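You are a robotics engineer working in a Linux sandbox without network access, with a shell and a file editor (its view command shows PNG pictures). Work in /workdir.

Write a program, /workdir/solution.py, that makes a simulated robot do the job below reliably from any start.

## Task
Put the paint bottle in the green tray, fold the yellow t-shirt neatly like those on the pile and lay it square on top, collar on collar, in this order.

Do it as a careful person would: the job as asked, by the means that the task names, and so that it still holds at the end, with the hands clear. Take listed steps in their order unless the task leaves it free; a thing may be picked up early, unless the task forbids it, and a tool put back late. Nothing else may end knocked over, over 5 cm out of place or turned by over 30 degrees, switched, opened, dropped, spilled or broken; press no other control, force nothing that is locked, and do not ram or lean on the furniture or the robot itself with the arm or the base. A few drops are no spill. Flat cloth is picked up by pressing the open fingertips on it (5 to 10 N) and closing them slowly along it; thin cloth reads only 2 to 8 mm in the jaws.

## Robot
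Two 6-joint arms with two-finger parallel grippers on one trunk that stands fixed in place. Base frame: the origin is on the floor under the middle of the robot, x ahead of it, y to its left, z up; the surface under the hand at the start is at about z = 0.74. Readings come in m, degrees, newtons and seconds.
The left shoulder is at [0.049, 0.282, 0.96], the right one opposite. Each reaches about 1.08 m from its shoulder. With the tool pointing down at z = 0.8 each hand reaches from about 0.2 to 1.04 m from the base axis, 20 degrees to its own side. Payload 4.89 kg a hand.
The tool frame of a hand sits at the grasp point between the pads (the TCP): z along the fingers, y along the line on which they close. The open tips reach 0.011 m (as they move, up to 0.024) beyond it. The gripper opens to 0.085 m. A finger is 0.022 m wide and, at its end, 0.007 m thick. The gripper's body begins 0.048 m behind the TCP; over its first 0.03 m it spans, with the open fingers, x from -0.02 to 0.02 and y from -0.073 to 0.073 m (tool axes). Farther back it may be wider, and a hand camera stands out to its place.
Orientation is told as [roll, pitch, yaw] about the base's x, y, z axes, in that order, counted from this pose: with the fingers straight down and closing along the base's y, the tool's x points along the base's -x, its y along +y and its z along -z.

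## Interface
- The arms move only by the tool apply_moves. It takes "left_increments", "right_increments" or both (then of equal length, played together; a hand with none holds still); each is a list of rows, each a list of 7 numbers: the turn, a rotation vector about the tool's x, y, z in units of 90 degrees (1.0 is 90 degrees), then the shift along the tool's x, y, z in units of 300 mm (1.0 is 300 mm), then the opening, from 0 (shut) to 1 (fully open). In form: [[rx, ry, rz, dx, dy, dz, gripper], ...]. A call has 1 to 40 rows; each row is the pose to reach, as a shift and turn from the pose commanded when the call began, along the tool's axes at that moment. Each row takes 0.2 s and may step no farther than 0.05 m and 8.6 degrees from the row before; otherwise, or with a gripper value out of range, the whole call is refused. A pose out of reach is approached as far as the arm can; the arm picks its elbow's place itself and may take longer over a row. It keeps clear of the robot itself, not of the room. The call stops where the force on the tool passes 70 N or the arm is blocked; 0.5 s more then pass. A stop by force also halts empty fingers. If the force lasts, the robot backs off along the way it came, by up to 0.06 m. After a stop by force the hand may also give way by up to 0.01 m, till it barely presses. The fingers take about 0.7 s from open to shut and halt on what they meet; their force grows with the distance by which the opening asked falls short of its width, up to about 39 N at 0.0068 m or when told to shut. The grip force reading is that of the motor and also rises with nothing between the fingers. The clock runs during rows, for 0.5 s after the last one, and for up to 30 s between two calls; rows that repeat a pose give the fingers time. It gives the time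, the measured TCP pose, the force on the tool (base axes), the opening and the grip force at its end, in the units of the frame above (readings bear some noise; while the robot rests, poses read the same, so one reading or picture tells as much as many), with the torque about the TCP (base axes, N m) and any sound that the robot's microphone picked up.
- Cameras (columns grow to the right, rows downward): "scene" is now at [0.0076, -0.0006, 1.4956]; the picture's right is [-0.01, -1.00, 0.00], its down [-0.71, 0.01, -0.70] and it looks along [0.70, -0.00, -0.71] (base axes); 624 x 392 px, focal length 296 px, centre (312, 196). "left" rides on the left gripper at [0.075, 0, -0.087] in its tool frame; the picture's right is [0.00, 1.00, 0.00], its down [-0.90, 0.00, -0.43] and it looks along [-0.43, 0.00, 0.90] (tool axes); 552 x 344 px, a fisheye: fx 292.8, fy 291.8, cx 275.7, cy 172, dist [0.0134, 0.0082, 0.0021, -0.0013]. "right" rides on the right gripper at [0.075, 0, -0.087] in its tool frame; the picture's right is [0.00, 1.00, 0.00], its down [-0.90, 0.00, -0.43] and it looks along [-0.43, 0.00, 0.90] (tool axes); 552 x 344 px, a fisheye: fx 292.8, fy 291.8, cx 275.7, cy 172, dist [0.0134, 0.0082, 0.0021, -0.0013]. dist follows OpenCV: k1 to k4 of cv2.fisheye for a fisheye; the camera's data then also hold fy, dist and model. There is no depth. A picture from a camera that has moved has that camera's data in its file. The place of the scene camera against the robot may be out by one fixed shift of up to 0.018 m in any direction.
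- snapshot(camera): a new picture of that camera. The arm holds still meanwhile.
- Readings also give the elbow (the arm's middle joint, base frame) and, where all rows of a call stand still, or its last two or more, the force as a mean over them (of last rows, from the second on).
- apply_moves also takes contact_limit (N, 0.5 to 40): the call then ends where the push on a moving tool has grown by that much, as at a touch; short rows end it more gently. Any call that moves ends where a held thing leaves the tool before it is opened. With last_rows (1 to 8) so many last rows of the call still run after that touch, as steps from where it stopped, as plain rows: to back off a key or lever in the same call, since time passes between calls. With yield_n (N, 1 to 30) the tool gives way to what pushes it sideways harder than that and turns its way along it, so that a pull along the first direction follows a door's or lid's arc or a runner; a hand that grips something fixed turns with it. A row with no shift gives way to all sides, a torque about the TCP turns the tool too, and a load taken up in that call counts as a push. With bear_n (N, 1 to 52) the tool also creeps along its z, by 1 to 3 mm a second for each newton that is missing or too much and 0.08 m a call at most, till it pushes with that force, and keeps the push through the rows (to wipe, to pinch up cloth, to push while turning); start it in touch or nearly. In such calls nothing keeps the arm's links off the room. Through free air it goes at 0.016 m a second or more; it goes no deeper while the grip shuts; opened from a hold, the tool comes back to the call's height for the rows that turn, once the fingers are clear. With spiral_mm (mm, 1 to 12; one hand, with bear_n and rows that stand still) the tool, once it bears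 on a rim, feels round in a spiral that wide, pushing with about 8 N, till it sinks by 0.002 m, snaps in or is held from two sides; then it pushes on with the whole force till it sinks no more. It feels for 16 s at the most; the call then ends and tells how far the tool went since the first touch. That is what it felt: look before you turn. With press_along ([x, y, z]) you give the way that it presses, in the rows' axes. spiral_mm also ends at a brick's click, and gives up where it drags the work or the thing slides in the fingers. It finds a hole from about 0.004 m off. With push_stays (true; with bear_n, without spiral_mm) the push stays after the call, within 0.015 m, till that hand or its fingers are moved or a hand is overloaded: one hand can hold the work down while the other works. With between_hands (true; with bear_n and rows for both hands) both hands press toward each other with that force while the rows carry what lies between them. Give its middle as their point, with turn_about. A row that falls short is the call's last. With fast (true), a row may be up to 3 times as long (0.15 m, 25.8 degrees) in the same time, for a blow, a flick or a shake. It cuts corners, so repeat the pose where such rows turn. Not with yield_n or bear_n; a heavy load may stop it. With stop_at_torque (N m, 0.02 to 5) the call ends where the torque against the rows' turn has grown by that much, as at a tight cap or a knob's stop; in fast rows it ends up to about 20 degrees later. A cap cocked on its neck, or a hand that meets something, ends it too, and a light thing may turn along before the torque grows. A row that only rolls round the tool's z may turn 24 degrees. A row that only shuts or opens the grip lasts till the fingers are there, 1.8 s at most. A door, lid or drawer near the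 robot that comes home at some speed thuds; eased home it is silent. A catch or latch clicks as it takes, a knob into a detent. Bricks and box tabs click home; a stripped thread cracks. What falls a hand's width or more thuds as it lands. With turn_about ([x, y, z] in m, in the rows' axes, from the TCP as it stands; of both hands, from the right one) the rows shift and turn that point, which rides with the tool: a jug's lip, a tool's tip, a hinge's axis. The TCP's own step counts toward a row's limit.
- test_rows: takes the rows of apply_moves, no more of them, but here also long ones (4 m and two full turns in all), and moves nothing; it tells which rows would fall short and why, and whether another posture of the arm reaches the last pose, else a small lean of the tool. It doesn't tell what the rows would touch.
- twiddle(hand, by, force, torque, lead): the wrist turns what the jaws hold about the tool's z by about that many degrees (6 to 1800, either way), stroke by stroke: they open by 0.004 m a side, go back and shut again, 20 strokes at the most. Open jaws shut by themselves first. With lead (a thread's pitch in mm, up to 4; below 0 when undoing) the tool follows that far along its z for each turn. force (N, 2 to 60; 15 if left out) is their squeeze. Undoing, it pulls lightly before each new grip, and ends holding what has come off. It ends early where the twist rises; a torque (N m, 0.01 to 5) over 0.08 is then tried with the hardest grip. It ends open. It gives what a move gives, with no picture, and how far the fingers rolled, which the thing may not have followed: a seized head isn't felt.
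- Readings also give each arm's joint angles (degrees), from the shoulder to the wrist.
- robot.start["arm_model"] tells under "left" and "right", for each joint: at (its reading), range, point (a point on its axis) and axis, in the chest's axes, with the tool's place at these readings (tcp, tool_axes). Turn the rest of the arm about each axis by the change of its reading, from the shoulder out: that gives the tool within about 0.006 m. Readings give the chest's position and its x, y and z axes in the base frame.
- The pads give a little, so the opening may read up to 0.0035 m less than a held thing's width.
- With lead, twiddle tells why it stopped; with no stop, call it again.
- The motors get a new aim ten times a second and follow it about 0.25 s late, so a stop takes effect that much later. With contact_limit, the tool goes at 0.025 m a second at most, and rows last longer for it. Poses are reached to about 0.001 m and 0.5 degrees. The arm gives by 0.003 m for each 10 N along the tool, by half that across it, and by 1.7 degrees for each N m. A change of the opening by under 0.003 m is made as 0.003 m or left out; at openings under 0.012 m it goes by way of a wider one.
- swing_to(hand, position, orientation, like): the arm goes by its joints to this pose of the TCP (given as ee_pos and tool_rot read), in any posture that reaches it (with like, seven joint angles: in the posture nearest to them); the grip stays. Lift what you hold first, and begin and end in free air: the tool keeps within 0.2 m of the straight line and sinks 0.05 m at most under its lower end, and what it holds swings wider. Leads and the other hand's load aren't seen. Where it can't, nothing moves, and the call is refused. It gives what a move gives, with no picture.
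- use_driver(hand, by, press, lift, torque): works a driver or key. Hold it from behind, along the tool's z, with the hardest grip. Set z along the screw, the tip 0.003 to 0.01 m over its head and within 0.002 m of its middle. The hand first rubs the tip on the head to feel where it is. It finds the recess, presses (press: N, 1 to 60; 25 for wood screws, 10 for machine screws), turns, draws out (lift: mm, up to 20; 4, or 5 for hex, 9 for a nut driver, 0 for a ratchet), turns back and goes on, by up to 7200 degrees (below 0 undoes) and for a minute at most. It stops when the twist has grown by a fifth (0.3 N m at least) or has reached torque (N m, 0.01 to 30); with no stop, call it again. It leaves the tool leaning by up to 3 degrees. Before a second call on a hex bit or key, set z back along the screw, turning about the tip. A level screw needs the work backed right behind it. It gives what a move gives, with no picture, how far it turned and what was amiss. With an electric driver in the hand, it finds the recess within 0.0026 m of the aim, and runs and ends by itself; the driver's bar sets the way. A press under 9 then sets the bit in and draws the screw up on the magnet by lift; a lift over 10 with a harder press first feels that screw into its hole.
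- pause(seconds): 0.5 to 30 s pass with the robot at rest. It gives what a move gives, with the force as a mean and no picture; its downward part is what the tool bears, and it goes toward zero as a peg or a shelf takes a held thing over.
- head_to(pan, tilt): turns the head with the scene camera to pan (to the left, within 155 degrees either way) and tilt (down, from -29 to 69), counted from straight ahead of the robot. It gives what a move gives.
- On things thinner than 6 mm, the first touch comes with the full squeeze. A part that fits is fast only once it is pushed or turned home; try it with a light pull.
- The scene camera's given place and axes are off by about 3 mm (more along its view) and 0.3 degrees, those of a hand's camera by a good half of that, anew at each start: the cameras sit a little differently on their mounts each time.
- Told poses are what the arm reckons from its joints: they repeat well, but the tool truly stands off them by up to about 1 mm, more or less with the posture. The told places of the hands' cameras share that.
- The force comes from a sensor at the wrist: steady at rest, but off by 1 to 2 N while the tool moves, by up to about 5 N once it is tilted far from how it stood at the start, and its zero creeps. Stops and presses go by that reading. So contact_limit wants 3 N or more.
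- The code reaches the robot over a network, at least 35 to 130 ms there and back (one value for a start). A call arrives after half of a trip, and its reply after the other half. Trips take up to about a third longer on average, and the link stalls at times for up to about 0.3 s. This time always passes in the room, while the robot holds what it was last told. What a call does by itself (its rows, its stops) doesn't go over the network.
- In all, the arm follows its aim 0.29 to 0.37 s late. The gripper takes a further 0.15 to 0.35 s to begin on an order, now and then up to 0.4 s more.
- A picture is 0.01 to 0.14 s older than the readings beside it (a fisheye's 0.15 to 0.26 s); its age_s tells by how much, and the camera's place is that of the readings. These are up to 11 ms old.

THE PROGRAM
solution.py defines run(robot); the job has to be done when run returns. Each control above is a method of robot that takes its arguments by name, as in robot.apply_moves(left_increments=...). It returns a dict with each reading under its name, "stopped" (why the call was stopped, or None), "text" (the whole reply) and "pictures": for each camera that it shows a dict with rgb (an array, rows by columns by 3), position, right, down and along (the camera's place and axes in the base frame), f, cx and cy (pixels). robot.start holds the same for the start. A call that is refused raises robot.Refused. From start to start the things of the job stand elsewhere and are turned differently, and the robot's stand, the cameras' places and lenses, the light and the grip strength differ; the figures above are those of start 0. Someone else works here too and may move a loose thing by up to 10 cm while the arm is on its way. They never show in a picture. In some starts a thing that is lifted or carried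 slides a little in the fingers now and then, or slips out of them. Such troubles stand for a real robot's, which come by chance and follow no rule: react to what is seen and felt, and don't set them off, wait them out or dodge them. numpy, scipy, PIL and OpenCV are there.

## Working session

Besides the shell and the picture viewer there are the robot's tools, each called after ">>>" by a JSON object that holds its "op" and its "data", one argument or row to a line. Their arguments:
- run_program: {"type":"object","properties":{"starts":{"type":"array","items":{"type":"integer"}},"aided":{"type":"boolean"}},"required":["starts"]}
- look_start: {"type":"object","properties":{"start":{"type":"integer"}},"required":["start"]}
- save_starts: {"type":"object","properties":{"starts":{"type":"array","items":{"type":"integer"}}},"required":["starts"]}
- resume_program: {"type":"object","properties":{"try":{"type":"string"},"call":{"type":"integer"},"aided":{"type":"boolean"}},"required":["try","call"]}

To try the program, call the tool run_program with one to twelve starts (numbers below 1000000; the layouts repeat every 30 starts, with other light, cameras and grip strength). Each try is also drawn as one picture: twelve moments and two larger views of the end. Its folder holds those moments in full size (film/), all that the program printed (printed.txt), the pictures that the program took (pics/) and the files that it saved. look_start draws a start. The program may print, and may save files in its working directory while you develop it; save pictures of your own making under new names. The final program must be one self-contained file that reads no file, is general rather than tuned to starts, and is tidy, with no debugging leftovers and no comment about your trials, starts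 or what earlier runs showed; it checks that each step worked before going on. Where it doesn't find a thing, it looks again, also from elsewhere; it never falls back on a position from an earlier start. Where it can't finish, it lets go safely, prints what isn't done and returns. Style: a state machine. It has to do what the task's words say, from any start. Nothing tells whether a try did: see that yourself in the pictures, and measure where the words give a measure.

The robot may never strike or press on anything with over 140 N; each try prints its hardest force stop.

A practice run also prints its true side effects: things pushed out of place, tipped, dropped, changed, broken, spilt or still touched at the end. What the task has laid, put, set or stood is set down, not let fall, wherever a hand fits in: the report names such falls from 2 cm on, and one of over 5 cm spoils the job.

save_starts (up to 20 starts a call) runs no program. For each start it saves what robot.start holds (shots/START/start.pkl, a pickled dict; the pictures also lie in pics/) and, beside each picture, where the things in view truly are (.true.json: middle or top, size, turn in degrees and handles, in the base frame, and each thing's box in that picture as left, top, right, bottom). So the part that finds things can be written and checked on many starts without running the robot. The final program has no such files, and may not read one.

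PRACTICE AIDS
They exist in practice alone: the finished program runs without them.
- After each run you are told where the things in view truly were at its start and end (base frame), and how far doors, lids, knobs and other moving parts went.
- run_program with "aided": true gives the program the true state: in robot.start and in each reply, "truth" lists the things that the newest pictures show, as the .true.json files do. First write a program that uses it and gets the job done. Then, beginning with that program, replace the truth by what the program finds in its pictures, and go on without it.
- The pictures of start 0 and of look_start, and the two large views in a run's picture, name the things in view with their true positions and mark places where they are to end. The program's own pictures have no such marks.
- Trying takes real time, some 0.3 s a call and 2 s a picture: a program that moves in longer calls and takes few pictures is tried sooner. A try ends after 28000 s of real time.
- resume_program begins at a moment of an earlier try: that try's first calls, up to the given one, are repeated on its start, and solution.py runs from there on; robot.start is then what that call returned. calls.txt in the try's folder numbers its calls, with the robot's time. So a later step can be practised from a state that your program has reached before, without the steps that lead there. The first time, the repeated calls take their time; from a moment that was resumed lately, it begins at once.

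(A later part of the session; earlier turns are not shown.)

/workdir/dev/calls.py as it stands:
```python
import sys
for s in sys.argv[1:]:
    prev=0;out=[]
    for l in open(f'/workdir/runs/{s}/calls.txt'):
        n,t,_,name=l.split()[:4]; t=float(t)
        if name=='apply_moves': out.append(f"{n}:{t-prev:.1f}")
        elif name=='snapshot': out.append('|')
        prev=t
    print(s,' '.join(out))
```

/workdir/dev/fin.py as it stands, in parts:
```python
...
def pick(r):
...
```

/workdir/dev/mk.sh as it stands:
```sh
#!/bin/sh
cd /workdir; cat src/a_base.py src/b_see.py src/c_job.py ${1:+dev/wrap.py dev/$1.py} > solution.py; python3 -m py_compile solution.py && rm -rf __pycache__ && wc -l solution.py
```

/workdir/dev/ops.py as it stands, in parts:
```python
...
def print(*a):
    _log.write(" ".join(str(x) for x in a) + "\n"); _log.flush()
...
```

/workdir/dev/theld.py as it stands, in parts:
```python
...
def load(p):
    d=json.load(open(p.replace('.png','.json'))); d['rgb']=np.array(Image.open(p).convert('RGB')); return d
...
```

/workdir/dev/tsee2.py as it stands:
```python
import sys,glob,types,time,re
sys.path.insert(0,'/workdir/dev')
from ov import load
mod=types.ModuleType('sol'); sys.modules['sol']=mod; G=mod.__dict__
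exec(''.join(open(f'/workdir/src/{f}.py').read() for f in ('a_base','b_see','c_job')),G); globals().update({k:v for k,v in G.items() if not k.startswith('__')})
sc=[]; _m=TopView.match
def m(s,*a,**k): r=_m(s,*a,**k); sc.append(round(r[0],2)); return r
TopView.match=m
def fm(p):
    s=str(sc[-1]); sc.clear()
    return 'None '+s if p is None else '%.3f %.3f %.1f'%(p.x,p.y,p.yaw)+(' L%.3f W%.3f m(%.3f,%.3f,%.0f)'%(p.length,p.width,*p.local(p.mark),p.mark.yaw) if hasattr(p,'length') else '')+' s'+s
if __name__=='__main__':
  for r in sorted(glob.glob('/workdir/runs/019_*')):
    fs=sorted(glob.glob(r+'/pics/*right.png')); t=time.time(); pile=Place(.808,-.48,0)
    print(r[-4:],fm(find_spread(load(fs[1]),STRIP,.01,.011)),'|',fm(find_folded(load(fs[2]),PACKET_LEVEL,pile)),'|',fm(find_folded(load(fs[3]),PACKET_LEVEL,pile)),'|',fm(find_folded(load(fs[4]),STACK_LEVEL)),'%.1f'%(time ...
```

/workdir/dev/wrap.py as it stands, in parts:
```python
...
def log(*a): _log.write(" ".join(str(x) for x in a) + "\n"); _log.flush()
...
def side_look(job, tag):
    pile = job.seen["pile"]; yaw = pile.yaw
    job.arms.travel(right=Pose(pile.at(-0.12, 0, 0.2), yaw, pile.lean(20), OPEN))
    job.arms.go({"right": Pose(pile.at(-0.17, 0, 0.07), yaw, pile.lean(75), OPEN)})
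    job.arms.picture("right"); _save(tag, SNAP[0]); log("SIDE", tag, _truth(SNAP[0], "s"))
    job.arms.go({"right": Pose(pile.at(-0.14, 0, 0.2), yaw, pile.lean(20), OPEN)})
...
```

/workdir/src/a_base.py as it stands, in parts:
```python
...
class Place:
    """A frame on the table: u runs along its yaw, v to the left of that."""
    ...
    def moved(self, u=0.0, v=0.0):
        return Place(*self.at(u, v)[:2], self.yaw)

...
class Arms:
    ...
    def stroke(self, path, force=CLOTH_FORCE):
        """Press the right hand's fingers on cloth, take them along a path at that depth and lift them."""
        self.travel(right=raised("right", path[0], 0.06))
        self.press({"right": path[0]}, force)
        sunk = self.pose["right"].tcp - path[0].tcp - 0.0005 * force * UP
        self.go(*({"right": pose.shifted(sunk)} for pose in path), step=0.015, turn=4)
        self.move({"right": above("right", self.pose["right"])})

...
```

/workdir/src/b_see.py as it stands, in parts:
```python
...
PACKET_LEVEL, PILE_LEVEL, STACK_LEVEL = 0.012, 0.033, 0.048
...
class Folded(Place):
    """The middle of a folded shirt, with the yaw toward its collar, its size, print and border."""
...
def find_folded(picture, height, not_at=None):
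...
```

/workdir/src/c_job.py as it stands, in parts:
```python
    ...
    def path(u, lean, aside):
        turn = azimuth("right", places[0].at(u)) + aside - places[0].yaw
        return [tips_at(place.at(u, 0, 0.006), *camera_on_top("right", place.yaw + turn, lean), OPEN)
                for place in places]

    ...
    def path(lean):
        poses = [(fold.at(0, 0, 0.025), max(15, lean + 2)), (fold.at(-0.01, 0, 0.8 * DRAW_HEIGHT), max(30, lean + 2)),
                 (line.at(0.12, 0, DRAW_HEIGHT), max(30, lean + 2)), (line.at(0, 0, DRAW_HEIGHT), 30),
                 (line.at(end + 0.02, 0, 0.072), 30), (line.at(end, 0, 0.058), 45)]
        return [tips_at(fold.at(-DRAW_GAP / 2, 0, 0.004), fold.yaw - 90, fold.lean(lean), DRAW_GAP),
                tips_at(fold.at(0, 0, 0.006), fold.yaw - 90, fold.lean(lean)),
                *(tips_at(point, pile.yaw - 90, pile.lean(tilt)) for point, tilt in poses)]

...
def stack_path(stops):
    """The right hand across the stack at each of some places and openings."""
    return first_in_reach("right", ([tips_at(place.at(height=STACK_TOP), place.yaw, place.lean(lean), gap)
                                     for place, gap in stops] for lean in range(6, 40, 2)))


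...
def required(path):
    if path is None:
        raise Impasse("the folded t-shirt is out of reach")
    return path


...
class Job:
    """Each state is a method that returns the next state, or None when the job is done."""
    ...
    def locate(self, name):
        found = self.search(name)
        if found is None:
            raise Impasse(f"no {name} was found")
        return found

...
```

>>> {"op": "run_program", "data": {
  "starts": [3210,3211,3212,3213,3214,3215,3216,3217,3218,3219,3220,3221],
  "aided": false
}}

```text
start 3210: the program ran to its end; ended at 399 s after 144 calls; force stops 0; side effects: none; picture: runs/038_start3210/film.png
truly, at the start (base frame, m): paint bottle middle [0.759, -0.299, 0.79], turned -88.0 degrees; green tray inside top [0.759, 0.193, 0.744], turned -81.0 degrees; yellow t-shirt middle [0.799, -0.075, 0.742], its own corners (two of the hem, then the upper outer ends) [[0.616, 0.06, 0.742], [0.616, -0.21, 0.745], [0.886, -0.285, 0.743], [0.887, 0.134, 0.743]], the middle of its top edge [0.96, -0.075, 0.742], 100% lying open; folded yellow t-shirt middle [0.785, -0.473, 0.77], turned -68.0 degrees; folded yellow t-shirt middle [0.78, -0.466, 0.75], turned -71.0 degrees; green tray middle [0.759, 0.193, 0.75], turned -81.0 degrees
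truly, at the end (base frame, m): paint bottle middle [0.76, 0.193, 0.794], turned -54.0 degrees; green tray inside top [0.759, 0.193, 0.744], turned -81.0 degrees; yellow t-shirt middle [0.774, -0.474, 0.792], its own corners (two of the hem, then the upper outer ends) [[0.827, -0.396, 0.787], [0.857, -0.501, 0.789], [0.795, -0.421, 0.795], [0.822, -0.475, 0.788]], the middle of its top edge [0.855, -0.44, 0.782], 29% lying open; folded yellow t-shirt middle [0.785, -0.475, 0.77], turned -69.0 degrees; folded yellow t-shirt middle [0.78, -0.467, 0.75], turned -71.0 degrees; paint pot strip middle [0.76, 0.65, 0.748], turned -12.0 degrees; green tray middle [0.759, 0.193, 0.75], turned -81.0 degrees
Done.

start 3211: the program ran to its end; ended at 284 s after 110 calls; force stops 0; side effects: none; picture: runs/038_start3211/film.png
truly, at the start (base frame, m): paint bottle middle [0.717, -0.269, 0.79], turned -60.0 degrees; green tray inside top [0.71, 0.182, 0.744], turned -100.0 degrees; yellow t-shirt middle [0.799, -0.075, 0.742], its own corners (two of the hem, then the upper outer ends) [[0.616, 0.06, 0.742], [0.617, -0.209, 0.745], [0.886, -0.284, 0.743], [0.886, 0.134, 0.743]], the middle of its top edge [0.96, -0.075, 0.742], 100% lying open; folded yellow t-shirt middle [0.722, -0.497, 0.77], turned -94.0 degrees; folded yellow t-shirt middle [0.719, -0.498, 0.75], turned -97.0 degrees; green tray middle [0.71, 0.182, 0.75], turned -100.0 degrees
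truly, at the end (base frame, m): paint bottle middle [0.71, 0.185, 0.794], turned -28.0 degrees; green tray inside top [0.71, 0.182, 0.744], turned -100.0 degrees; yellow t-shirt middle [0.716, -0.498, 0.793], its own corners (two of the hem, then the upper outer ends) [[0.799, -0.474, 0.789], [0.781, -0.548, 0.79], [0.76, -0.466, 0.796], [0.744, -0.542, 0.79]], the middle of its top edge [0.805, -0.501, 0.785], 28% lying open; folded yellow t-shirt middle [0.721, -0.497, 0.77], turned -94.0 degrees; folded yellow t-shirt middle [0.719, -0.498, 0.75], turned -97.0 degrees; paint pot strip middle [0.76, 0.65, 0.748], turned -12.0 degrees; green tray middle [0.71, 0.182, 0.75], turned -100.0 degrees
Done.

start 3212: the program ran to its end; ended at 286 s after 107 calls; force stops 0; side effects: none; picture: runs/038_start3212/film.png
truly, at the start (base frame, m): paint bottle middle [0.867, -0.293, 0.79], turned -91.0 degrees; green tray inside top [0.799, 0.205, 0.744], turned -95.0 degrees; yellow t-shirt middle [0.849, -0.075, 0.742], its own corners (two of the hem, then the upper outer ends) [[0.666, 0.059, 0.742], [0.666, -0.21, 0.745], [0.936, -0.285, 0.743], [0.937, 0.134, 0.743]], the middle of its top edge [1.01, -0.075, 0.742], 100% lying open; green tray middle [0.799, 0.205, 0.75], turned -95.0 degrees; folded yellow t-shirt middle [0.779, -0.481, 0.77], turned -88.0 degrees; folded yellow t-shirt middle [0.776, -0.478, 0.75], turned -90.0 degrees
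truly, at the end (base frame, m): paint bottle middle [0.801, 0.206, 0.794], turned -59.0 degrees; green tray inside top [0.799, 0.205, 0.744], turned -95.0 degrees; yellow t-shirt middle [0.77, -0.484, 0.793], its own corners (two of the hem, then the upper outer ends) [[0.848, -0.435, 0.786], [0.844, -0.521, 0.79], [0.816, -0.474, 0.796], [0.807, -0.491, 0.787]], the middle of its top edge [0.858, -0.478, 0.782], 29% lying open; folded yellow t-shirt middle [0.779, -0.481, 0.77], turned -88.0 degrees; folded yellow t-shirt middle [0.776, -0.478, 0.75], turned -90.0 degrees; paint pot strip middle [0.81, 0.65, 0.748], turned -12.0 degrees
Done.

start 3213: the program ran to its end; ended at 316 s after 118 calls; force stops 0; side effects: none; picture: runs/038_start3213/film.png
truly, at the start (base frame, m): paint bottle middle [0.737, -0.242, 0.79], turned -66.0 degrees; green tray inside top [0.759, 0.196, 0.744], turned -87.0 degrees; yellow t-shirt middle [0.849, -0.025, 0.742], its own corners (two of the hem, then the upper outer ends) [[0.667, 0.109, 0.742], [0.666, -0.16, 0.745], [0.936, -0.235, 0.743], [0.937, 0.184, 0.743]], the middle of its top edge [1.01, -0.025, 0.742], 100% lying open; green tray middle [0.759, 0.196, 0.75], turned -87.0 degrees; folded yellow t-shirt middle [0.824, -0.451, 0.77], turned -93.0 degrees; folded yellow t-shirt middle [0.82, -0.451, 0.75], turned -96.0 degrees
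truly, at the end (base frame, m): paint bottle middle [0.758, 0.199, 0.794], turned -34.0 degrees; green tray inside top [0.759, 0.196, 0.744], turned -87.0 degrees; yellow t-shirt middle [0.814, -0.445, 0.791], its own corners (two of the hem, then the upper outer ends) [[0.895, -0.407, 0.788], [0.884, -0.493, 0.79], [0.858, -0.406, 0.796], [0.852, -0.464, 0.792]], the middle of its top edge [0.898, -0.45, 0.783], 28% lying open; folded yellow t-shirt middle [0.824, -0.452, 0.77], turned -94.0 degrees; folded yellow t-shirt middle [0.821, -0.452, 0.75], turned -97.0 degrees; paint pot strip middle [0.81, 0.7, 0.748], turned -12.0 degrees; green tray middle [0.759, 0.196, 0.75], turned -87.0 degrees
Done.

start 3214: the program ran to its end; ended at 336 s after 123 calls; force stops 0; side effects: none; picture: runs/038_start3214/film.png
truly, at the start (base frame, m): paint bottle middle [0.827, -0.309, 0.79], turned -105.0 degrees; green tray inside top [0.765, 0.2, 0.744], turned -85.0 degrees; yellow t-shirt middle [0.849, -0.075, 0.742], its own corners (two of the hem, then the upper outer ends) [[0.666, 0.059, 0.742], [0.666, -0.21, 0.745], [0.936, -0.285, 0.743], [0.937, 0.134, 0.743]], the middle of its top edge [1.01, -0.075, 0.742], 100% lying open; green tray middle [0.765, 0.2, 0.75], turned -85.0 degrees; folded yellow t-shirt middle [0.808, -0.48, 0.77], turned -92.0 degrees; folded yellow t-shirt middle [0.804, -0.48, 0.75], turned -95.0 degrees
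truly, at the end (base frame, m): paint bottle middle [0.768, 0.198, 0.794], turned -71.0 degrees; green tray inside top [0.765, 0.2, 0.744], turned -85.0 degrees; yellow t-shirt middle [0.8, -0.477, 0.792], its own corners (two of the hem, then the upper outer ends) [[0.887, -0.44, 0.789], [0.874, -0.536, 0.79], [0.835, -0.433, 0.796], [0.832, -0.497, 0.785]], the middle of its top edge [0.888, -0.474, 0.786], 28% lying open; folded yellow t-shirt middle [0.807, -0.482, 0.77], turned -93.0 degrees; folded yellow t-shirt middle [0.804, -0.482, 0.75], turned -96.0 degrees; paint pot strip middle [0.81, 0.65, 0.748], turned -12.0 degrees; green tray middle [0.765, 0.2, 0.75], turned -85.0 degrees
Done.

start 3215: the program ran to its end; ended at 329 s after 120 calls; force stops 0; side effects: none; picture: runs/038_start3215/film.png
truly, at the start (base frame, m): paint bottle middle [0.809, -0.27, 0.79], turned -75.0 degrees; green tray inside top [0.81, 0.201, 0.744], turned -117.0 degrees; yellow t-shirt middle [0.899, -0.075, 0.742], its own corners (two of the hem, then the upper outer ends) [[0.716, 0.059, 0.742], [0.716, -0.21, 0.745], [0.986, -0.285, 0.743], [0.987, 0.134, 0.743]], the middle of its top edge [1.06, -0.075, 0.742], 100% lying open; folded yellow t-shirt middle [0.822, -0.492, 0.77], turned -89.0 degrees; folded yellow t-shirt middle [0.818, -0.489, 0.75], turned -91.0 degrees; green tray middle [0.81, 0.201, 0.75], turned -117.0 degrees
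truly, at the end (base frame, m): paint bottle middle [0.812, 0.202, 0.794], turned -45.0 degrees; green tray inside top [0.81, 0.201, 0.744], turned -117.0 degrees; yellow t-shirt middle [0.812, -0.489, 0.792], its own corners (two of the hem, then the upper outer ends) [[0.896, -0.441, 0.796], [0.883, -0.505, 0.79], [0.865, -0.46, 0.791], [0.831, -0.531, 0.788]], the middle of its top edge [0.898, -0.49, 0.785], 28% lying open; folded yellow t-shirt middle [0.822, -0.485, 0.77], turned -84.0 degrees; folded yellow t-shirt middle [0.82, -0.481, 0.75], turned -88.0 degrees; paint pot strip middle [0.86, 0.65, 0.748], turned -12.0 degrees
Done.

start 3216: the program ran to its end; ended at 308 s after 113 calls; force stops 0; side effects: none; picture: runs/038_start3216/film.png
truly, at the start (base frame, m): paint bottle middle [0.686, -0.191, 0.79], turned -74.0 degrees; green tray inside top [0.751, 0.177, 0.744], turned -91.0 degrees; yellow t-shirt middle [0.849, -0.025, 0.742], its own corners (two of the hem, then the upper outer ends) [[0.667, 0.109, 0.742], [0.666, -0.16, 0.745], [0.936, -0.235, 0.743], [0.937, 0.184, 0.743]], the middle of its top edge [1.01, -0.025, 0.742], 100% lying open; green tray middle [0.751, 0.177, 0.75], turned -91.0 degrees; folded yellow t-shirt middle [0.815, -0.416, 0.77], turned -100.0 degrees; folded yellow t-shirt middle [0.812, -0.42, 0.75], turned -102.0 degrees
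truly, at the end (base frame, m): paint bottle middle [0.752, 0.178, 0.794], turned -49.0 degrees; green tray inside top [0.751, 0.177, 0.744], turned -91.0 degrees; yellow t-shirt middle [0.812, -0.414, 0.792], its own corners (two of the hem, then the upper outer ends) [[0.894, -0.4, 0.788], [0.873, -0.47, 0.788], [0.861, -0.382, 0.794], [0.848, -0.466, 0.79]], the middle of its top edge [0.899, -0.429, 0.782], 27% lying open; folded yellow t-shirt middle [0.815, -0.415, 0.77], turned -100.0 degrees; folded yellow t-shirt middle [0.812, -0.42, 0.75], turned -102.0 degrees; paint pot strip middle [0.81, 0.7, 0.748], turned -12.0 degrees
Done.

start 3217: the program ran to its end; ended at 303 s after 116 calls; force stops 0; side effects: none; picture: runs/038_start3217/film.png
truly, at the start (base frame, m): paint bottle middle [0.629, -0.188, 0.79], turned -81.0 degrees; green tray inside top [0.684, 0.273, 0.744], turned -89.0 degrees; yellow t-shirt middle [0.799, 0.025, 0.742], its own corners (two of the hem, then the upper outer ends) [[0.617, 0.16, 0.742], [0.616, -0.11, 0.745], [0.886, -0.185, 0.743], [0.887, 0.234, 0.743]], the middle of its top edge [0.96, 0.025, 0.742], 100% lying open; folded yellow t-shirt middle [0.725, -0.348, 0.77], turned -84.0 degrees; green tray middle [0.684, 0.273, 0.75], turned -89.0 degrees; folded yellow t-shirt middle [0.723, -0.343, 0.75], turned -87.0 degrees
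truly, at the end (base frame, m): paint bottle middle [0.687, 0.273, 0.794], turned -51.0 degrees; green tray inside top [0.684, 0.273, 0.744], turned -89.0 degrees; yellow t-shirt middle [0.713, -0.351, 0.791], its own corners (two of the hem, then the upper outer ends) [[0.804, -0.307, 0.792], [0.793, -0.388, 0.79], [0.747, -0.315, 0.793], [0.741, -0.398, 0.789]], the middle of its top edge [0.8, -0.343, 0.787], 28% lying open; folded yellow t-shirt middle [0.725, -0.348, 0.77], turned -84.0 degrees; folded yellow t-shirt middle [0.723, -0.343, 0.75], turned -87.0 degrees; green tray middle [0.684, 0.273, 0.75], turned -89.0 degrees; paint pot strip middle [0.76, 0.75, 0.748], turned -12.0 degrees; long wall middle [0.633, -0.83, 0.762], turned 90.0 degrees; long wall middle [0.685, -0.83, 0.762], turned -90.0 degrees
Done.

start 3218: the program ran to its end; ended at 282 s after 106 calls; force stops 0; side effects: none; picture: runs/038_start3218/film.png
truly, at the start (base frame, m): paint bottle middle [0.714, -0.198, 0.79], turned -109.0 degrees; green tray inside top [0.753, 0.281, 0.744], turned -95.0 degrees; yellow t-shirt middle [0.849, 0.025, 0.742], its own corners (two of the hem, then the upper outer ends) [[0.667, 0.159, 0.742], [0.666, -0.11, 0.745], [0.936, -0.185, 0.743], [0.937, 0.234, 0.743]], the middle of its top edge [1.01, 0.025, 0.742], 100% lying open; green tray middle [0.753, 0.281, 0.75], turned -95.0 degrees; folded yellow t-shirt middle [0.833, -0.37, 0.77], turned -70.0 degrees; folded yellow t-shirt middle [0.829, -0.362, 0.75], turned -73.0 degrees
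truly, at the end (base frame, m): paint bottle middle [0.753, 0.284, 0.794], turned -80.0 degrees; green tray inside top [0.753, 0.281, 0.744], turned -95.0 degrees; yellow t-shirt middle [0.827, -0.374, 0.791], its own corners (two of the hem, then the upper outer ends) [[0.896, -0.32, 0.788], [0.904, -0.379, 0.79], [0.854, -0.325, 0.794], [0.871, -0.416, 0.79]], the middle of its top edge [0.914, -0.347, 0.782], 29% lying open; folded yellow t-shirt middle [0.833, -0.37, 0.77], turned -70.0 degrees; green tray middle [0.753, 0.281, 0.75], turned -95.0 degrees; folded yellow t-shirt middle [0.829, -0.362, 0.75], turned -73.0 degrees; long wall middle [0.683, -0.83, 0.762], turned 90.0 degrees; paint pot strip middle [0.81, 0.75, 0.748], turned -12.0 degrees; long wall middle [0.735, -0.83, 0.762], turned -90.0 degrees
Done.

start 3219: the program ran to its end; ended at 327 s after 127 calls; force stops 0; side effects: none; picture: runs/038_start3219/film.png
truly, at the start (base frame, m): paint bottle middle [0.742, -0.162, 0.79], turned -79.0 degrees; green tray inside top [0.726, 0.25, 0.744], turned -88.0 degrees; yellow t-shirt middle [0.849, 0.025, 0.742], its own corners (two of the hem, then the upper outer ends) [[0.667, 0.159, 0.742], [0.666, -0.11, 0.745], [0.936, -0.185, 0.743], [0.937, 0.234, 0.743]], the middle of its top edge [1.01, 0.025, 0.742], 100% lying open; folded yellow t-shirt middle [0.814, -0.375, 0.77], turned -100.0 degrees; folded yellow t-shirt middle [0.811, -0.379, 0.75], turned -103.0 degrees; green tray middle [0.726, 0.25, 0.75], turned -88.0 degrees
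truly, at the end (base frame, m): paint bottle middle [0.726, 0.252, 0.794], turned -49.0 degrees; green tray inside top [0.726, 0.25, 0.744], turned -88.0 degrees; yellow t-shirt middle [0.799, -0.372, 0.792], its own corners (two of the hem, then the upper outer ends) [[0.889, -0.359, 0.789], [0.857, -0.426, 0.79], [0.841, -0.339, 0.794], [0.834, -0.412, 0.79]], the middle of its top edge [0.887, -0.386, 0.784], 28% lying open; folded yellow t-shirt middle [0.816, -0.375, 0.77], turned -100.0 degrees; folded yellow t-shirt middle [0.813, -0.379, 0.75], turned -102.0 degrees; green tray middle [0.726, 0.25, 0.75], turned -88.0 degrees; long wall middle [0.683, -0.83, 0.762], turned 90.0 degrees; paint pot strip middle [0.81, 0.75, 0.748], turned -12.0 degrees; long wall middle [0.735, -0.83, 0.762], turned -90.0 degrees
Trying again: stopped in row 2 (right hand): the held thing left the tool; the commanded pose is now the measured one
Done.

start 3220: the program ran to its end; ended at 307 s after 115 calls; force stops 0; side effects: none; picture: runs/038_start3220/film.png
truly, at the start (base frame, m): paint bottle middle [0.688, -0.32, 0.79], turned -109.0 degrees; green tray inside top [0.739, 0.147, 0.744], turned -95.0 degrees; yellow t-shirt middle [0.849, -0.125, 0.742], its own corners (two of the hem, then the upper outer ends) [[0.666, 0.01, 0.742], [0.667, -0.259, 0.745], [0.936, -0.334, 0.743], [0.936, 0.084, 0.743]], the middle of its top edge [1.01, -0.125, 0.742], 100% lying open; green tray middle [0.739, 0.147, 0.75], turned -95.0 degrees; folded yellow t-shirt middle [0.857, -0.515, 0.77], turned -113.0 degrees; folded yellow t-shirt middle [0.854, -0.515, 0.75], turned -115.0 degrees
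truly, at the end (base frame, m): paint bottle middle [0.739, 0.151, 0.794], turned -74.0 degrees; green tray inside top [0.739, 0.147, 0.744], turned -95.0 degrees; yellow t-shirt middle [0.847, -0.506, 0.792], its own corners (two of the hem, then the upper outer ends) [[0.939, -0.491, 0.79], [0.893, -0.557, 0.789], [0.899, -0.484, 0.793], [0.87, -0.54, 0.788]], the middle of its top edge [0.929, -0.541, 0.782], 29% lying open; paint pot strip middle [0.81, 0.6, 0.748], turned -12.0 degrees; folded yellow t-shirt middle [0.857, -0.515, 0.77], turned -113.0 degrees; folded yellow t-shirt middle [0.854, -0.515, 0.75], turned -115.0 degrees
Done.

start 3221: the program ran to its end; ended at 277 s after 108 calls; force stops 0; side effects: none; picture: runs/038_start3221/film.png
truly, at the start (base frame, m): paint bottle middle [0.7, -0.205, 0.79], turned -59.0 degrees; green tray inside top [0.706, 0.276, 0.744], turned -70.0 degrees; yellow t-shirt middle [0.799, 0.025, 0.742], its own corners (two of the hem, then the upper outer ends) [[0.617, 0.16, 0.742], [0.616, -0.11, 0.745], [0.886, -0.185, 0.743], [0.887, 0.234, 0.743]], the middle of its top edge [0.96, 0.025, 0.742], 100% lying open; green tray middle [0.706, 0.276, 0.75], turned -70.0 degrees; folded yellow t-shirt middle [0.737, -0.387, 0.77], turned -92.0 degrees; folded yellow t-shirt middle [0.733, -0.387, 0.75], turned -94.0 degrees
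truly, at the end (base frame, m): paint bottle middle [0.707, 0.276, 0.794], turned -28.0 degrees; green tray inside top [0.706, 0.276, 0.744], turned -70.0 degrees; yellow t-shirt middle [0.732, -0.383, 0.792], its own corners (two of the hem, then the upper outer ends) [[0.818, -0.347, 0.792], [0.81, -0.416, 0.789], [0.766, -0.345, 0.794], [0.769, -0.396, 0.785]], the middle of its top edge [0.817, -0.383, 0.784], 27% lying open; folded yellow t-shirt middle [0.737, -0.387, 0.77], turned -92.0 degrees; folded yellow t-shirt middle [0.733, -0.387, 0.75], turned -94.0 degrees; green tray middle [0.706, 0.276, 0.75], turned -70.0 degrees; paint pot strip middle [0.76, 0.75, 0.748], turned -12.0 degrees; long wall middle [0.633, -0.83, 0.762], turned 90.0 degrees; long wall middle [0.685, -0.83, 0.762], turned -90.0 degrees
Done.
```

```bash
cd /workdir; python3 dev/fin.py 038 pile st; python3 dev/calls.py 038_start3219 038_start3210
```

```text
3210 L0 pk0(177,167) berth(225,6,3)(185,160) strokes 6 | st0 (195,175) mk(-21,6,12) over[fold,collar,R,L](10,14,-6,22) | st (189,170) mk(-26,0,4) over[fold,collar,R,L](8,5,0,6)
3211 L1 pk0(178,164) berth(223,3,1)(186,163) strokes 1 | st0 (196,168) mk(-22,4,2) over[fold,collar,R,L](7,10,2,2) | st (192,168) mk(-23,1,1) over[fold,collar,R,L](5,10,4,0)
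3212 L2 pk0(177,174) berth(224,2,1)(185,161) strokes 1 | st0 (193,171) mk(-24,3,1) over[fold,collar,R,L](8,5,0,10) | st (191,172) mk(-24,1,2) over[fold,collar,R,L](7,5,4,10)
3213 L3 pk0(174,164) berth(225,6,4)(180,162) strokes 3 | st0 (189,172) mk(-33,3,11) over[fold,collar,R,L](13,2,-6,16) | st (186,166) mk(-29,3,4) over[fold,collar,R,L](6,3,-2,6)
3214 L4 pk0(177,164) berth(223,3,3)(178,160) strokes 3 | st0 (187,166) mk(-24,8,8) over[fold,collar,R,L](4,9,-6,10) | st (184,169) mk(-26,4,4) over[fold,collar,R,L](3,5,0,6)
3215 L5 pk0(176,170) berth(222,3,-1)(181,162) strokes 3 | st0 (188,185) mk(-28,-8,-5) over[fold,collar,R,L](10,5,21,0) | st (184,171) mk(-27,-2,0) over[fold,collar,R,L](4,4,4,4)
3216 L6 pk0(179,163) berth(222,4,1)(187,158) strokes 2 | st0 (191,163) mk(-17,4,-2) over[fold,collar,R,L](1,13,2,-2) | st (187,166) mk(-22,5,1) over[fold,collar,R,L](2,7,2,2)
3217 L7 pk0(176,168) berth(223,2,2)(182,164) strokes 2 | st0 (190,165) mk(-35,5,-5) over[fold,collar,R,L](13,3,6,-2) | st (188,166) mk(-32,4,1) over[fold,collar,R,L](10,5,6,-2)
3218 L8 pk0(177,161) berth(222,2,-1)(184,156) strokes 1 | st0 (193,167) mk(-23,1,2) over[fold,collar,R,L](6,11,8,-4) | st (192,168) mk(-23,0,2) over[fold,collar,R,L](5,11,8,-4)
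3219 L9 pk0(178,159) berth(224,6,2)(184,156) strokes 2 | st0 (190,166) mk(-36,2,-2) over[fold,collar,R,L](18,-4,4,-2) | st (186,164) mk(-30,2,1) over[fold,collar,R,L](9,-1,0,0)
3220 L10 pk0(175,166) berth(224,4,2)(185,162) strokes 2 | st0 (192,167) mk(-23,0,10) over[fold,collar,R,L](10,6,-8,10) | st (188,169) mk(-24,-1,6) over[fold,collar,R,L](8,3,-2,8)
3221 L11 pk0(178,162) berth(223,2,3)(182,160) strokes 1 | st0 (189,164) mk(-24,4,5) over[fold,collar,R,L](1,10,-6,10) | st (188,164) mk(-24,6,4) over[fold,collar,R,L](1,9,-6,10)
038_start3219 1:7.5 | 4:8.9 | 7:7.8 | 10:2.5 | 13:5.2 14:1.3 15:1.3 16:2.3 17:1.3 18:8.0 | 21:7.7 | 24:2.6 | 27:5.2 28:1.7 29:1.1 30:0.9 31:3.5 32:3.5 | 35:4.1 36:3.7 37:2.9 38:8.5 | 41:1.9 | 44:7.4 | 47:9.3 48:1.5 49:1.3 50:8.6 51:8.0 52:2.3 53:8.7 54:0.9 | 57:9.2 58:5.1 59:2.3 60:1.3 61:8.3 62:3.9 63:2.3 64:9.3 65:5.3 | 68:3.4 | 71:3.3 | 74:2.4 75:1.2 76:1.3 77:5.7 78:1.7 79:1.7 | 82:2.6 83:1.2 84:1.3 85:3.7 86:1.7 87:2.1 | 90:2.9 | 93:2.8 | 96:4.2 97:1.3 98:1.3 99:2.3 100:5.7 101:2.3 102:4.1 | 105:6.4 106:1.3 107:1.3 108:1.2 109:1.5 110:5.9 | 113:6.4 114:1.3 115:1.2 116:2.5 117:1.5 118:5.9 | 121:8.0 | 124:1.8 | 127:4.6
038_start3210 1:7.4 | 4:8.7 | 7:8.2 | 10:2.7 | 13:5.3 14:2.3 15:1.2 16:1.0 17:3.2 18:3.2 19:3.2 | 22:4.2 23:3.7 24:2.4 25:8.2 | 28:2.0 | 31:7.3 | 34:9.2 35:1.0 36:1.6 37:1.4 38:6.2 39:7.8 40:2.4 41:8.8 42:1.6 | 45:9.4 46:5.2 47:1.8 48:2.2 49:10.2 50:4.0 51:2.4 52:9.5 53:5.4 | 56:3.7 | 59:3.7 | 62:2.5 63:1.4 64:1.4 65:4.6 66:1.8 67:2.8 | 70:2.4 71:1.4 72:1.4 73:3.8 74:1.8 75:2.2 | 78:2.9 | 81:2.9 | 84:5.3 85:1.4 86:1.4 87:2.4 88:5.8 89:2.4 90:5.2 | 93:7.9 94:1.4 95:1.4 96:1.6 97:1.6 98:7.0 | 101:7.7 102:1.4 103:1.4 104:1.4 105:1.6 106:7.0 | 109:7.7 110:1.4 111:1.4 112:1.4 113:1.6 114:7.0 | 117:7.7 118:1.4 119:1.4 120:1.4 121:1.6 122:7.0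 | 125:7.7 126:6.0 127:7.4 | 130:7.7 131:1.4 132:1.4 133:2.6 134:1.6 135:7.0 | 138:8.1 | 141:2.0 | 144:4.6
```

View /workdir/pics/o.png

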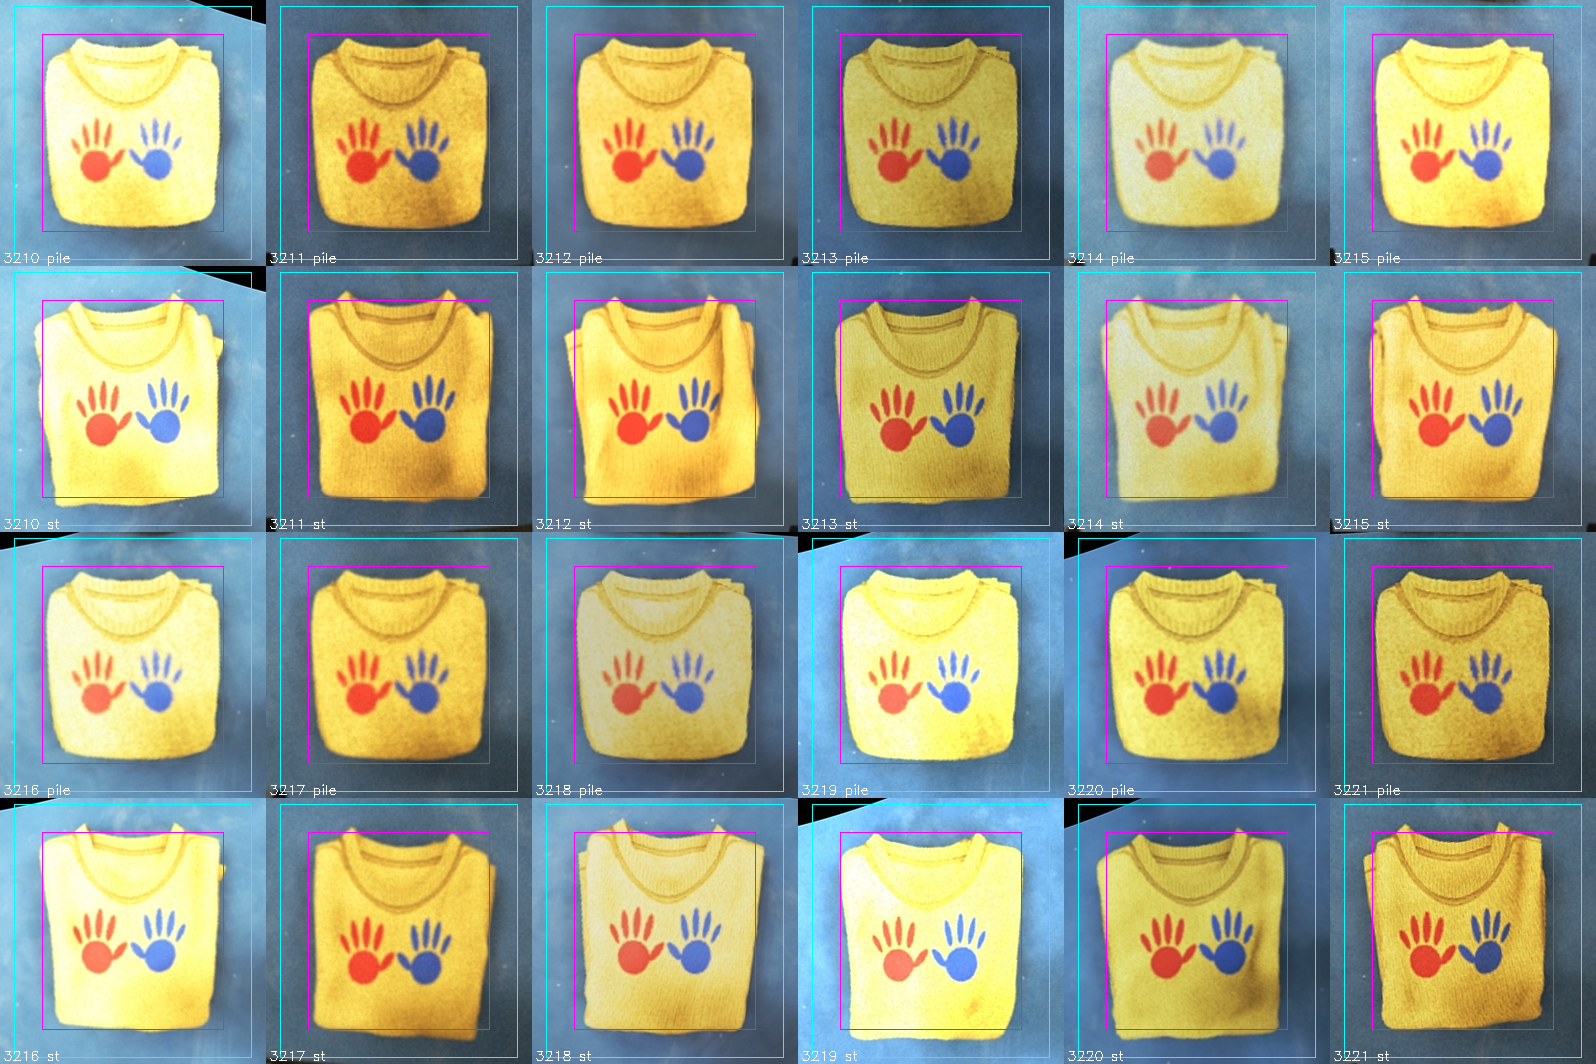

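```bash
cd /workdir; cat > dev/seq.py <<'E'
import sys; sys.path.insert(0,'/workdir/dev')
from fin import *
from multiprocessing import Pool
runs=[glob.glob('/workdir/runs/'+a)[0] for a in sys.argv[1].split(',')]; cols=sys.argv[2:]
with Pool(2) as p: R=p.map(one,[(r,cols) for r in runs])
for s,_ in R: print(s[:60])
Image.fromarray(np.vstack([np.hstack([T[c] for _,T in R]) for c in range(len(cols))])).save('/workdir/pics/o.png')
E
python3 dev/seq.py 038_start3212,038_start3220,031_start3119,031_start3102,031_start3105,038_start3218 strip pk0 pk st
```

```text
3212 L2 pk0(177,174) berth(224,2,1)(185,161) strokes 1 | st0
3220 L10 pk0(175,166) berth(224,4,2)(185,162) strokes 2 | st
3119 L29 pk0(176,168) berth(223,4,2)(184,167) strokes 4 | st
3102 L12 pk0(179,158) berth(224,5,2)(184,156) strokes 1 | st
3105 L15 pk0(180,170) berth(224,4,1)(184,168) strokes 2 | st
3218 L8 pk0(177,161) berth(222,2,-1)(184,156) strokes 1 | st
```

View /workdir/pics/o.png

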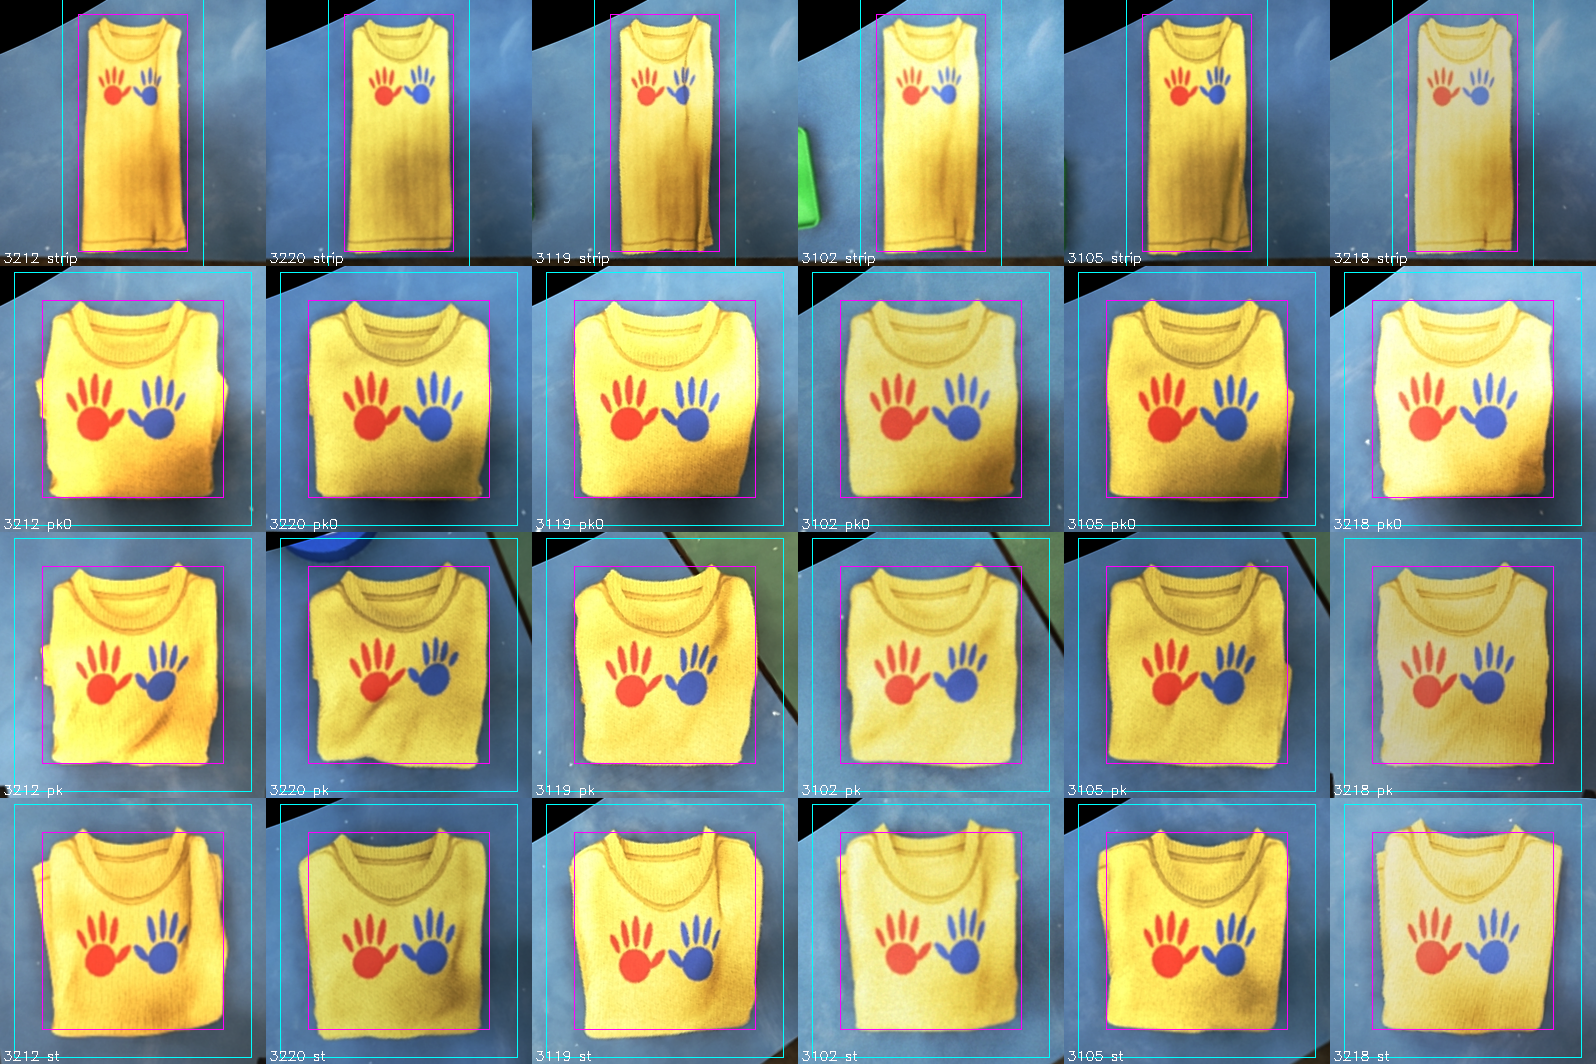

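```bash
cd /workdir && python3 dev/calls.py 038_start3212; python3 - <<'E'
import sys; sys.path.insert(0,'/workdir/dev')
from fin import *
P=pick('/workdir/runs/038_start3212'); p=find_folded(load(P['pile']),PILE_LEVEL,Place(1.0,-.48,0)); print(p.x,p.y,p.yaw,p.length,p.width,P)
E
cat dev/v28.py; cat dev/sheet2.py
```

```text
038_start3212 1:7.5 | 4:8.8 | 7:8.2 | 10:2.8 | 13:5.4 14:1.8 15:1.1 16:1.0 17:3.4 18:3.4 19:3.3 | 22:4.0 23:3.7 24:2.5 25:8.4 | 28:2.1 | 31:7.5 | 34:9.1 35:1.0 36:1.6 37:1.3 38:6.4 39:7.8 40:2.4 41:8.8 42:1.5 | 45:9.9 46:5.4 47:2.5 48:1.4 49:6.4 50:4.0 51:2.3 52:8.8 53:5.6 | 56:3.5 | 59:3.4 | 62:2.5 63:1.3 64:1.4 65:5.2 66:1.8 67:2.1 | 70:2.4 71:1.4 72:1.4 73:3.9 74:1.8 75:2.2 | 78:2.9 | 81:2.9 | 84:4.6 85:1.4 86:1.4 87:2.4 88:6.0 89:2.3 90:4.8 | 93:7.1 94:2.1 95:1.4 96:2.6 97:1.5 98:6.6 | 101:8.5 | 104:2.0 | 107:4.8
0.7782010993807861 -0.4815839221947131 1.1097230976778008 0.173 0.16 {'st0': '/workdir/runs/038_start3212/pics/117_right.png', 'pk': '/workdir/runs/038_start3212/pics/107_right.png', 'pile': '/workdir/runs/038_start3212/pics/103_right.png', 'st': '/workdir/runs/038_start3212/pics/127_right.png', 'st1': '/workdir/runs/038_start3212/pics/117_right.png', 'n': 1, 'pk0': '/workdir/runs/038_start3212/pics/074_right.png', 'strip': '/workdir/runs/038_start3212/pics/059_right.png'}
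def survey(s):
    s.seen.update(pile=Folded(.7505, -.479, -30.2, .173, .160, Place(.7297, -.4605, -29), [])); s.seen["stack"] = s.seen["pile"]
    log("SEE 0 (0 s) 0 pile x=0.7505 y=-0.479 yaw=-30.2 length=.173 width=.16 TRUE []")
    return s.tuck_stack
Job.survey = survey
Job.move_bottle = lambda s: None
"""sheet2.py NNN col...   col = name[:index] of a saved look; one tile per run and col, in the found frame"""
import sys,glob,pickle,re,os
sys.path.insert(0,'/workdir/dev')
from tsee2 import *
from PIL import Image
LEV=dict(strip=.01,packet=.012,pile=.033,stack=.048)
def sees(r):
    out=[]
    for l in open(r+'/log.txt'):
        m=re.match(r'SEE \S+ \(\d+ s\) (\d+) (.+?) x=(\S+) y=(\S+) yaw=(\S+)',l)
        if m: out.append((int(m[1]),m[2],Place(*map(float,m.groups()[2:]))))
    return out
def tile(r,col,half=.12,px=.0009):
    name,_,i=col.partition(':'); i=int(i or -1); n=int(2*half/px); fs=sorted(glob.glob(f'{r}/v*_{name}.pkl'))
    if not -len(fs)<=i<len(fs): return np.zeros((n,n,3),np.uint8)
    pic=pickle.load(open(fs[i],'rb')); k=int(os.path.basename(fs[i])[1:3])
    if name.startswith('side'): im=cv2.resize(np.ascontiguousarray(pic['rgb'][::-1,::-1][60:330,130:420]),(n,n))
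    else:
        S=sees(r); p=[s[2] for s in S if s[0]<=k and s[1]==('pile' if name=='stack' else name)] or [S[-1][2]]; p=p[-1]
        if name=='strip': half,px=half*1.7,px*1.7
        t=half-np.arange(n)*px; U,V=np.meshgrid(t,t,indexing='ij')
        im=cv2.remap(np.ascontiguousarray(pic['rgb']),*project(pic,p.at(U[...,None],V[...,None],LEV[name])),cv2.INTER_CUBIC)
        im=(255*(im/255.)**1.6).astype(np.uint8)
        for e,c in ((0,(255,0,255)),(.025,(0,255,255))):
            a,b=(.178 if name=='strip' else .089)+e,.0815+e; cv2.rectangle(im,(int((half-b)/px),int((half-a)/px)),(int((half+b)/px),int((half+a)/px)),c,1)
    cv2.putText(im,r.split('start')[-1]+' '+col,(3,n-4),0,.45,(255,255,255),1); return im
if __name__=='__main__':
    runs=sorted(glob.glob(f'/workdir/runs/{sys.argv[1]}_*'),key=lambda p:int(p.split('start')[-1].split('_')[0])); rows=[]
    for i in range(0,len(runs),6):
        for col in sys.argv[2:]:
            row=[tile(r,col) for r in runs[i:i+6]]; rows.append(np.hstack(row+[row[0]*0]*(6-len(row))))
    Image.fromarray(np.vstack(rows)).save('/workdir/pics/o.png')
```

```bash
cd /workdir; cat > dev/v39.py <<'E'
def survey(s):
    pile = Folded(.7782, -.4816, 1.1, .173, .160, Place(.751, -.480, 2), [])
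    s.seen.update(pile=pile, stack=pile)
    log("SEE 0 (0 s) 0 pile x=0.7782 y=-0.4816 yaw=1.1 length=.173 width=.16 TRUE []")
    s.locate("stack"); side_look(s, "side")
    p = pile.moved(0.025, -0.03)
    s.arms.stroke(required(stack_path([(p, gap) for gap in np.arange(0.04, 0.081, 0.005)])), 1.5); s.locate("stack")
    s.arms.stroke(required(stack_path([(pile.moved(0.025, -0.015), 0.0), (pile.moved(0.025, -0.07), 0.0)])), 1.5); s.locate("stack")
    side_look(s, "side")
    p = pile.moved(0.025, -0.025)
    s.arms.stroke(required(stack_path([(p, gap) for gap in np.arange(0.05, 0.081, 0.005)])), 4); s.locate("stack")
    side_look(s, "side")
    s.not_done.clear()
Job.survey = survey
E
sh dev/mk.sh v39
```

```text
1034 solution.py
```

>>> {"op": "resume_program", "data": {
  "try": "038_start3212",
  "call": 100,
  "aided": true
}}

```text
start 3212: the program ran to its end; ended at 367 s after 42 calls; force stops 0; side effects: none; picture: runs/039_start3212/film.png
truly, at the start (base frame, m): paint bottle middle [0.867, -0.293, 0.79], turned -91.0 degrees; green tray inside top [0.799, 0.205, 0.744], turned -95.0 degrees; yellow t-shirt middle [0.849, -0.075, 0.742], its own corners (two of the hem, then the upper outer ends) [[0.666, 0.059, 0.742], [0.666, -0.21, 0.745], [0.936, -0.285, 0.743], [0.937, 0.134, 0.743]], the middle of its top edge [1.01, -0.075, 0.742], 100% lying open; green tray middle [0.799, 0.205, 0.75], turned -95.0 degrees; folded yellow t-shirt middle [0.779, -0.481, 0.77], turned -88.0 degrees; folded yellow t-shirt middle [0.776, -0.478, 0.75], turned -90.0 degrees
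truly, at the end (base frame, m): paint bottle middle [0.801, 0.206, 0.794], turned -59.0 degrees; green tray inside top [0.799, 0.205, 0.744], turned -95.0 degrees; yellow t-shirt middle [0.774, -0.518, 0.791], its own corners (two of the hem, then the upper outer ends) [[0.855, -0.464, 0.785], [0.84, -0.576, 0.788], [0.824, -0.526, 0.791], [0.81, -0.524, 0.786]], the middle of its top edge [0.864, -0.531, 0.782], 32% lying open; folded yellow t-shirt middle [0.781, -0.497, 0.77], turned -91.0 degrees; folded yellow t-shirt middle [0.778, -0.495, 0.75], turned -94.0 degrees; paint pot strip middle [0.81, 0.65, 0.748], turned -12.0 degrees
Done.
```

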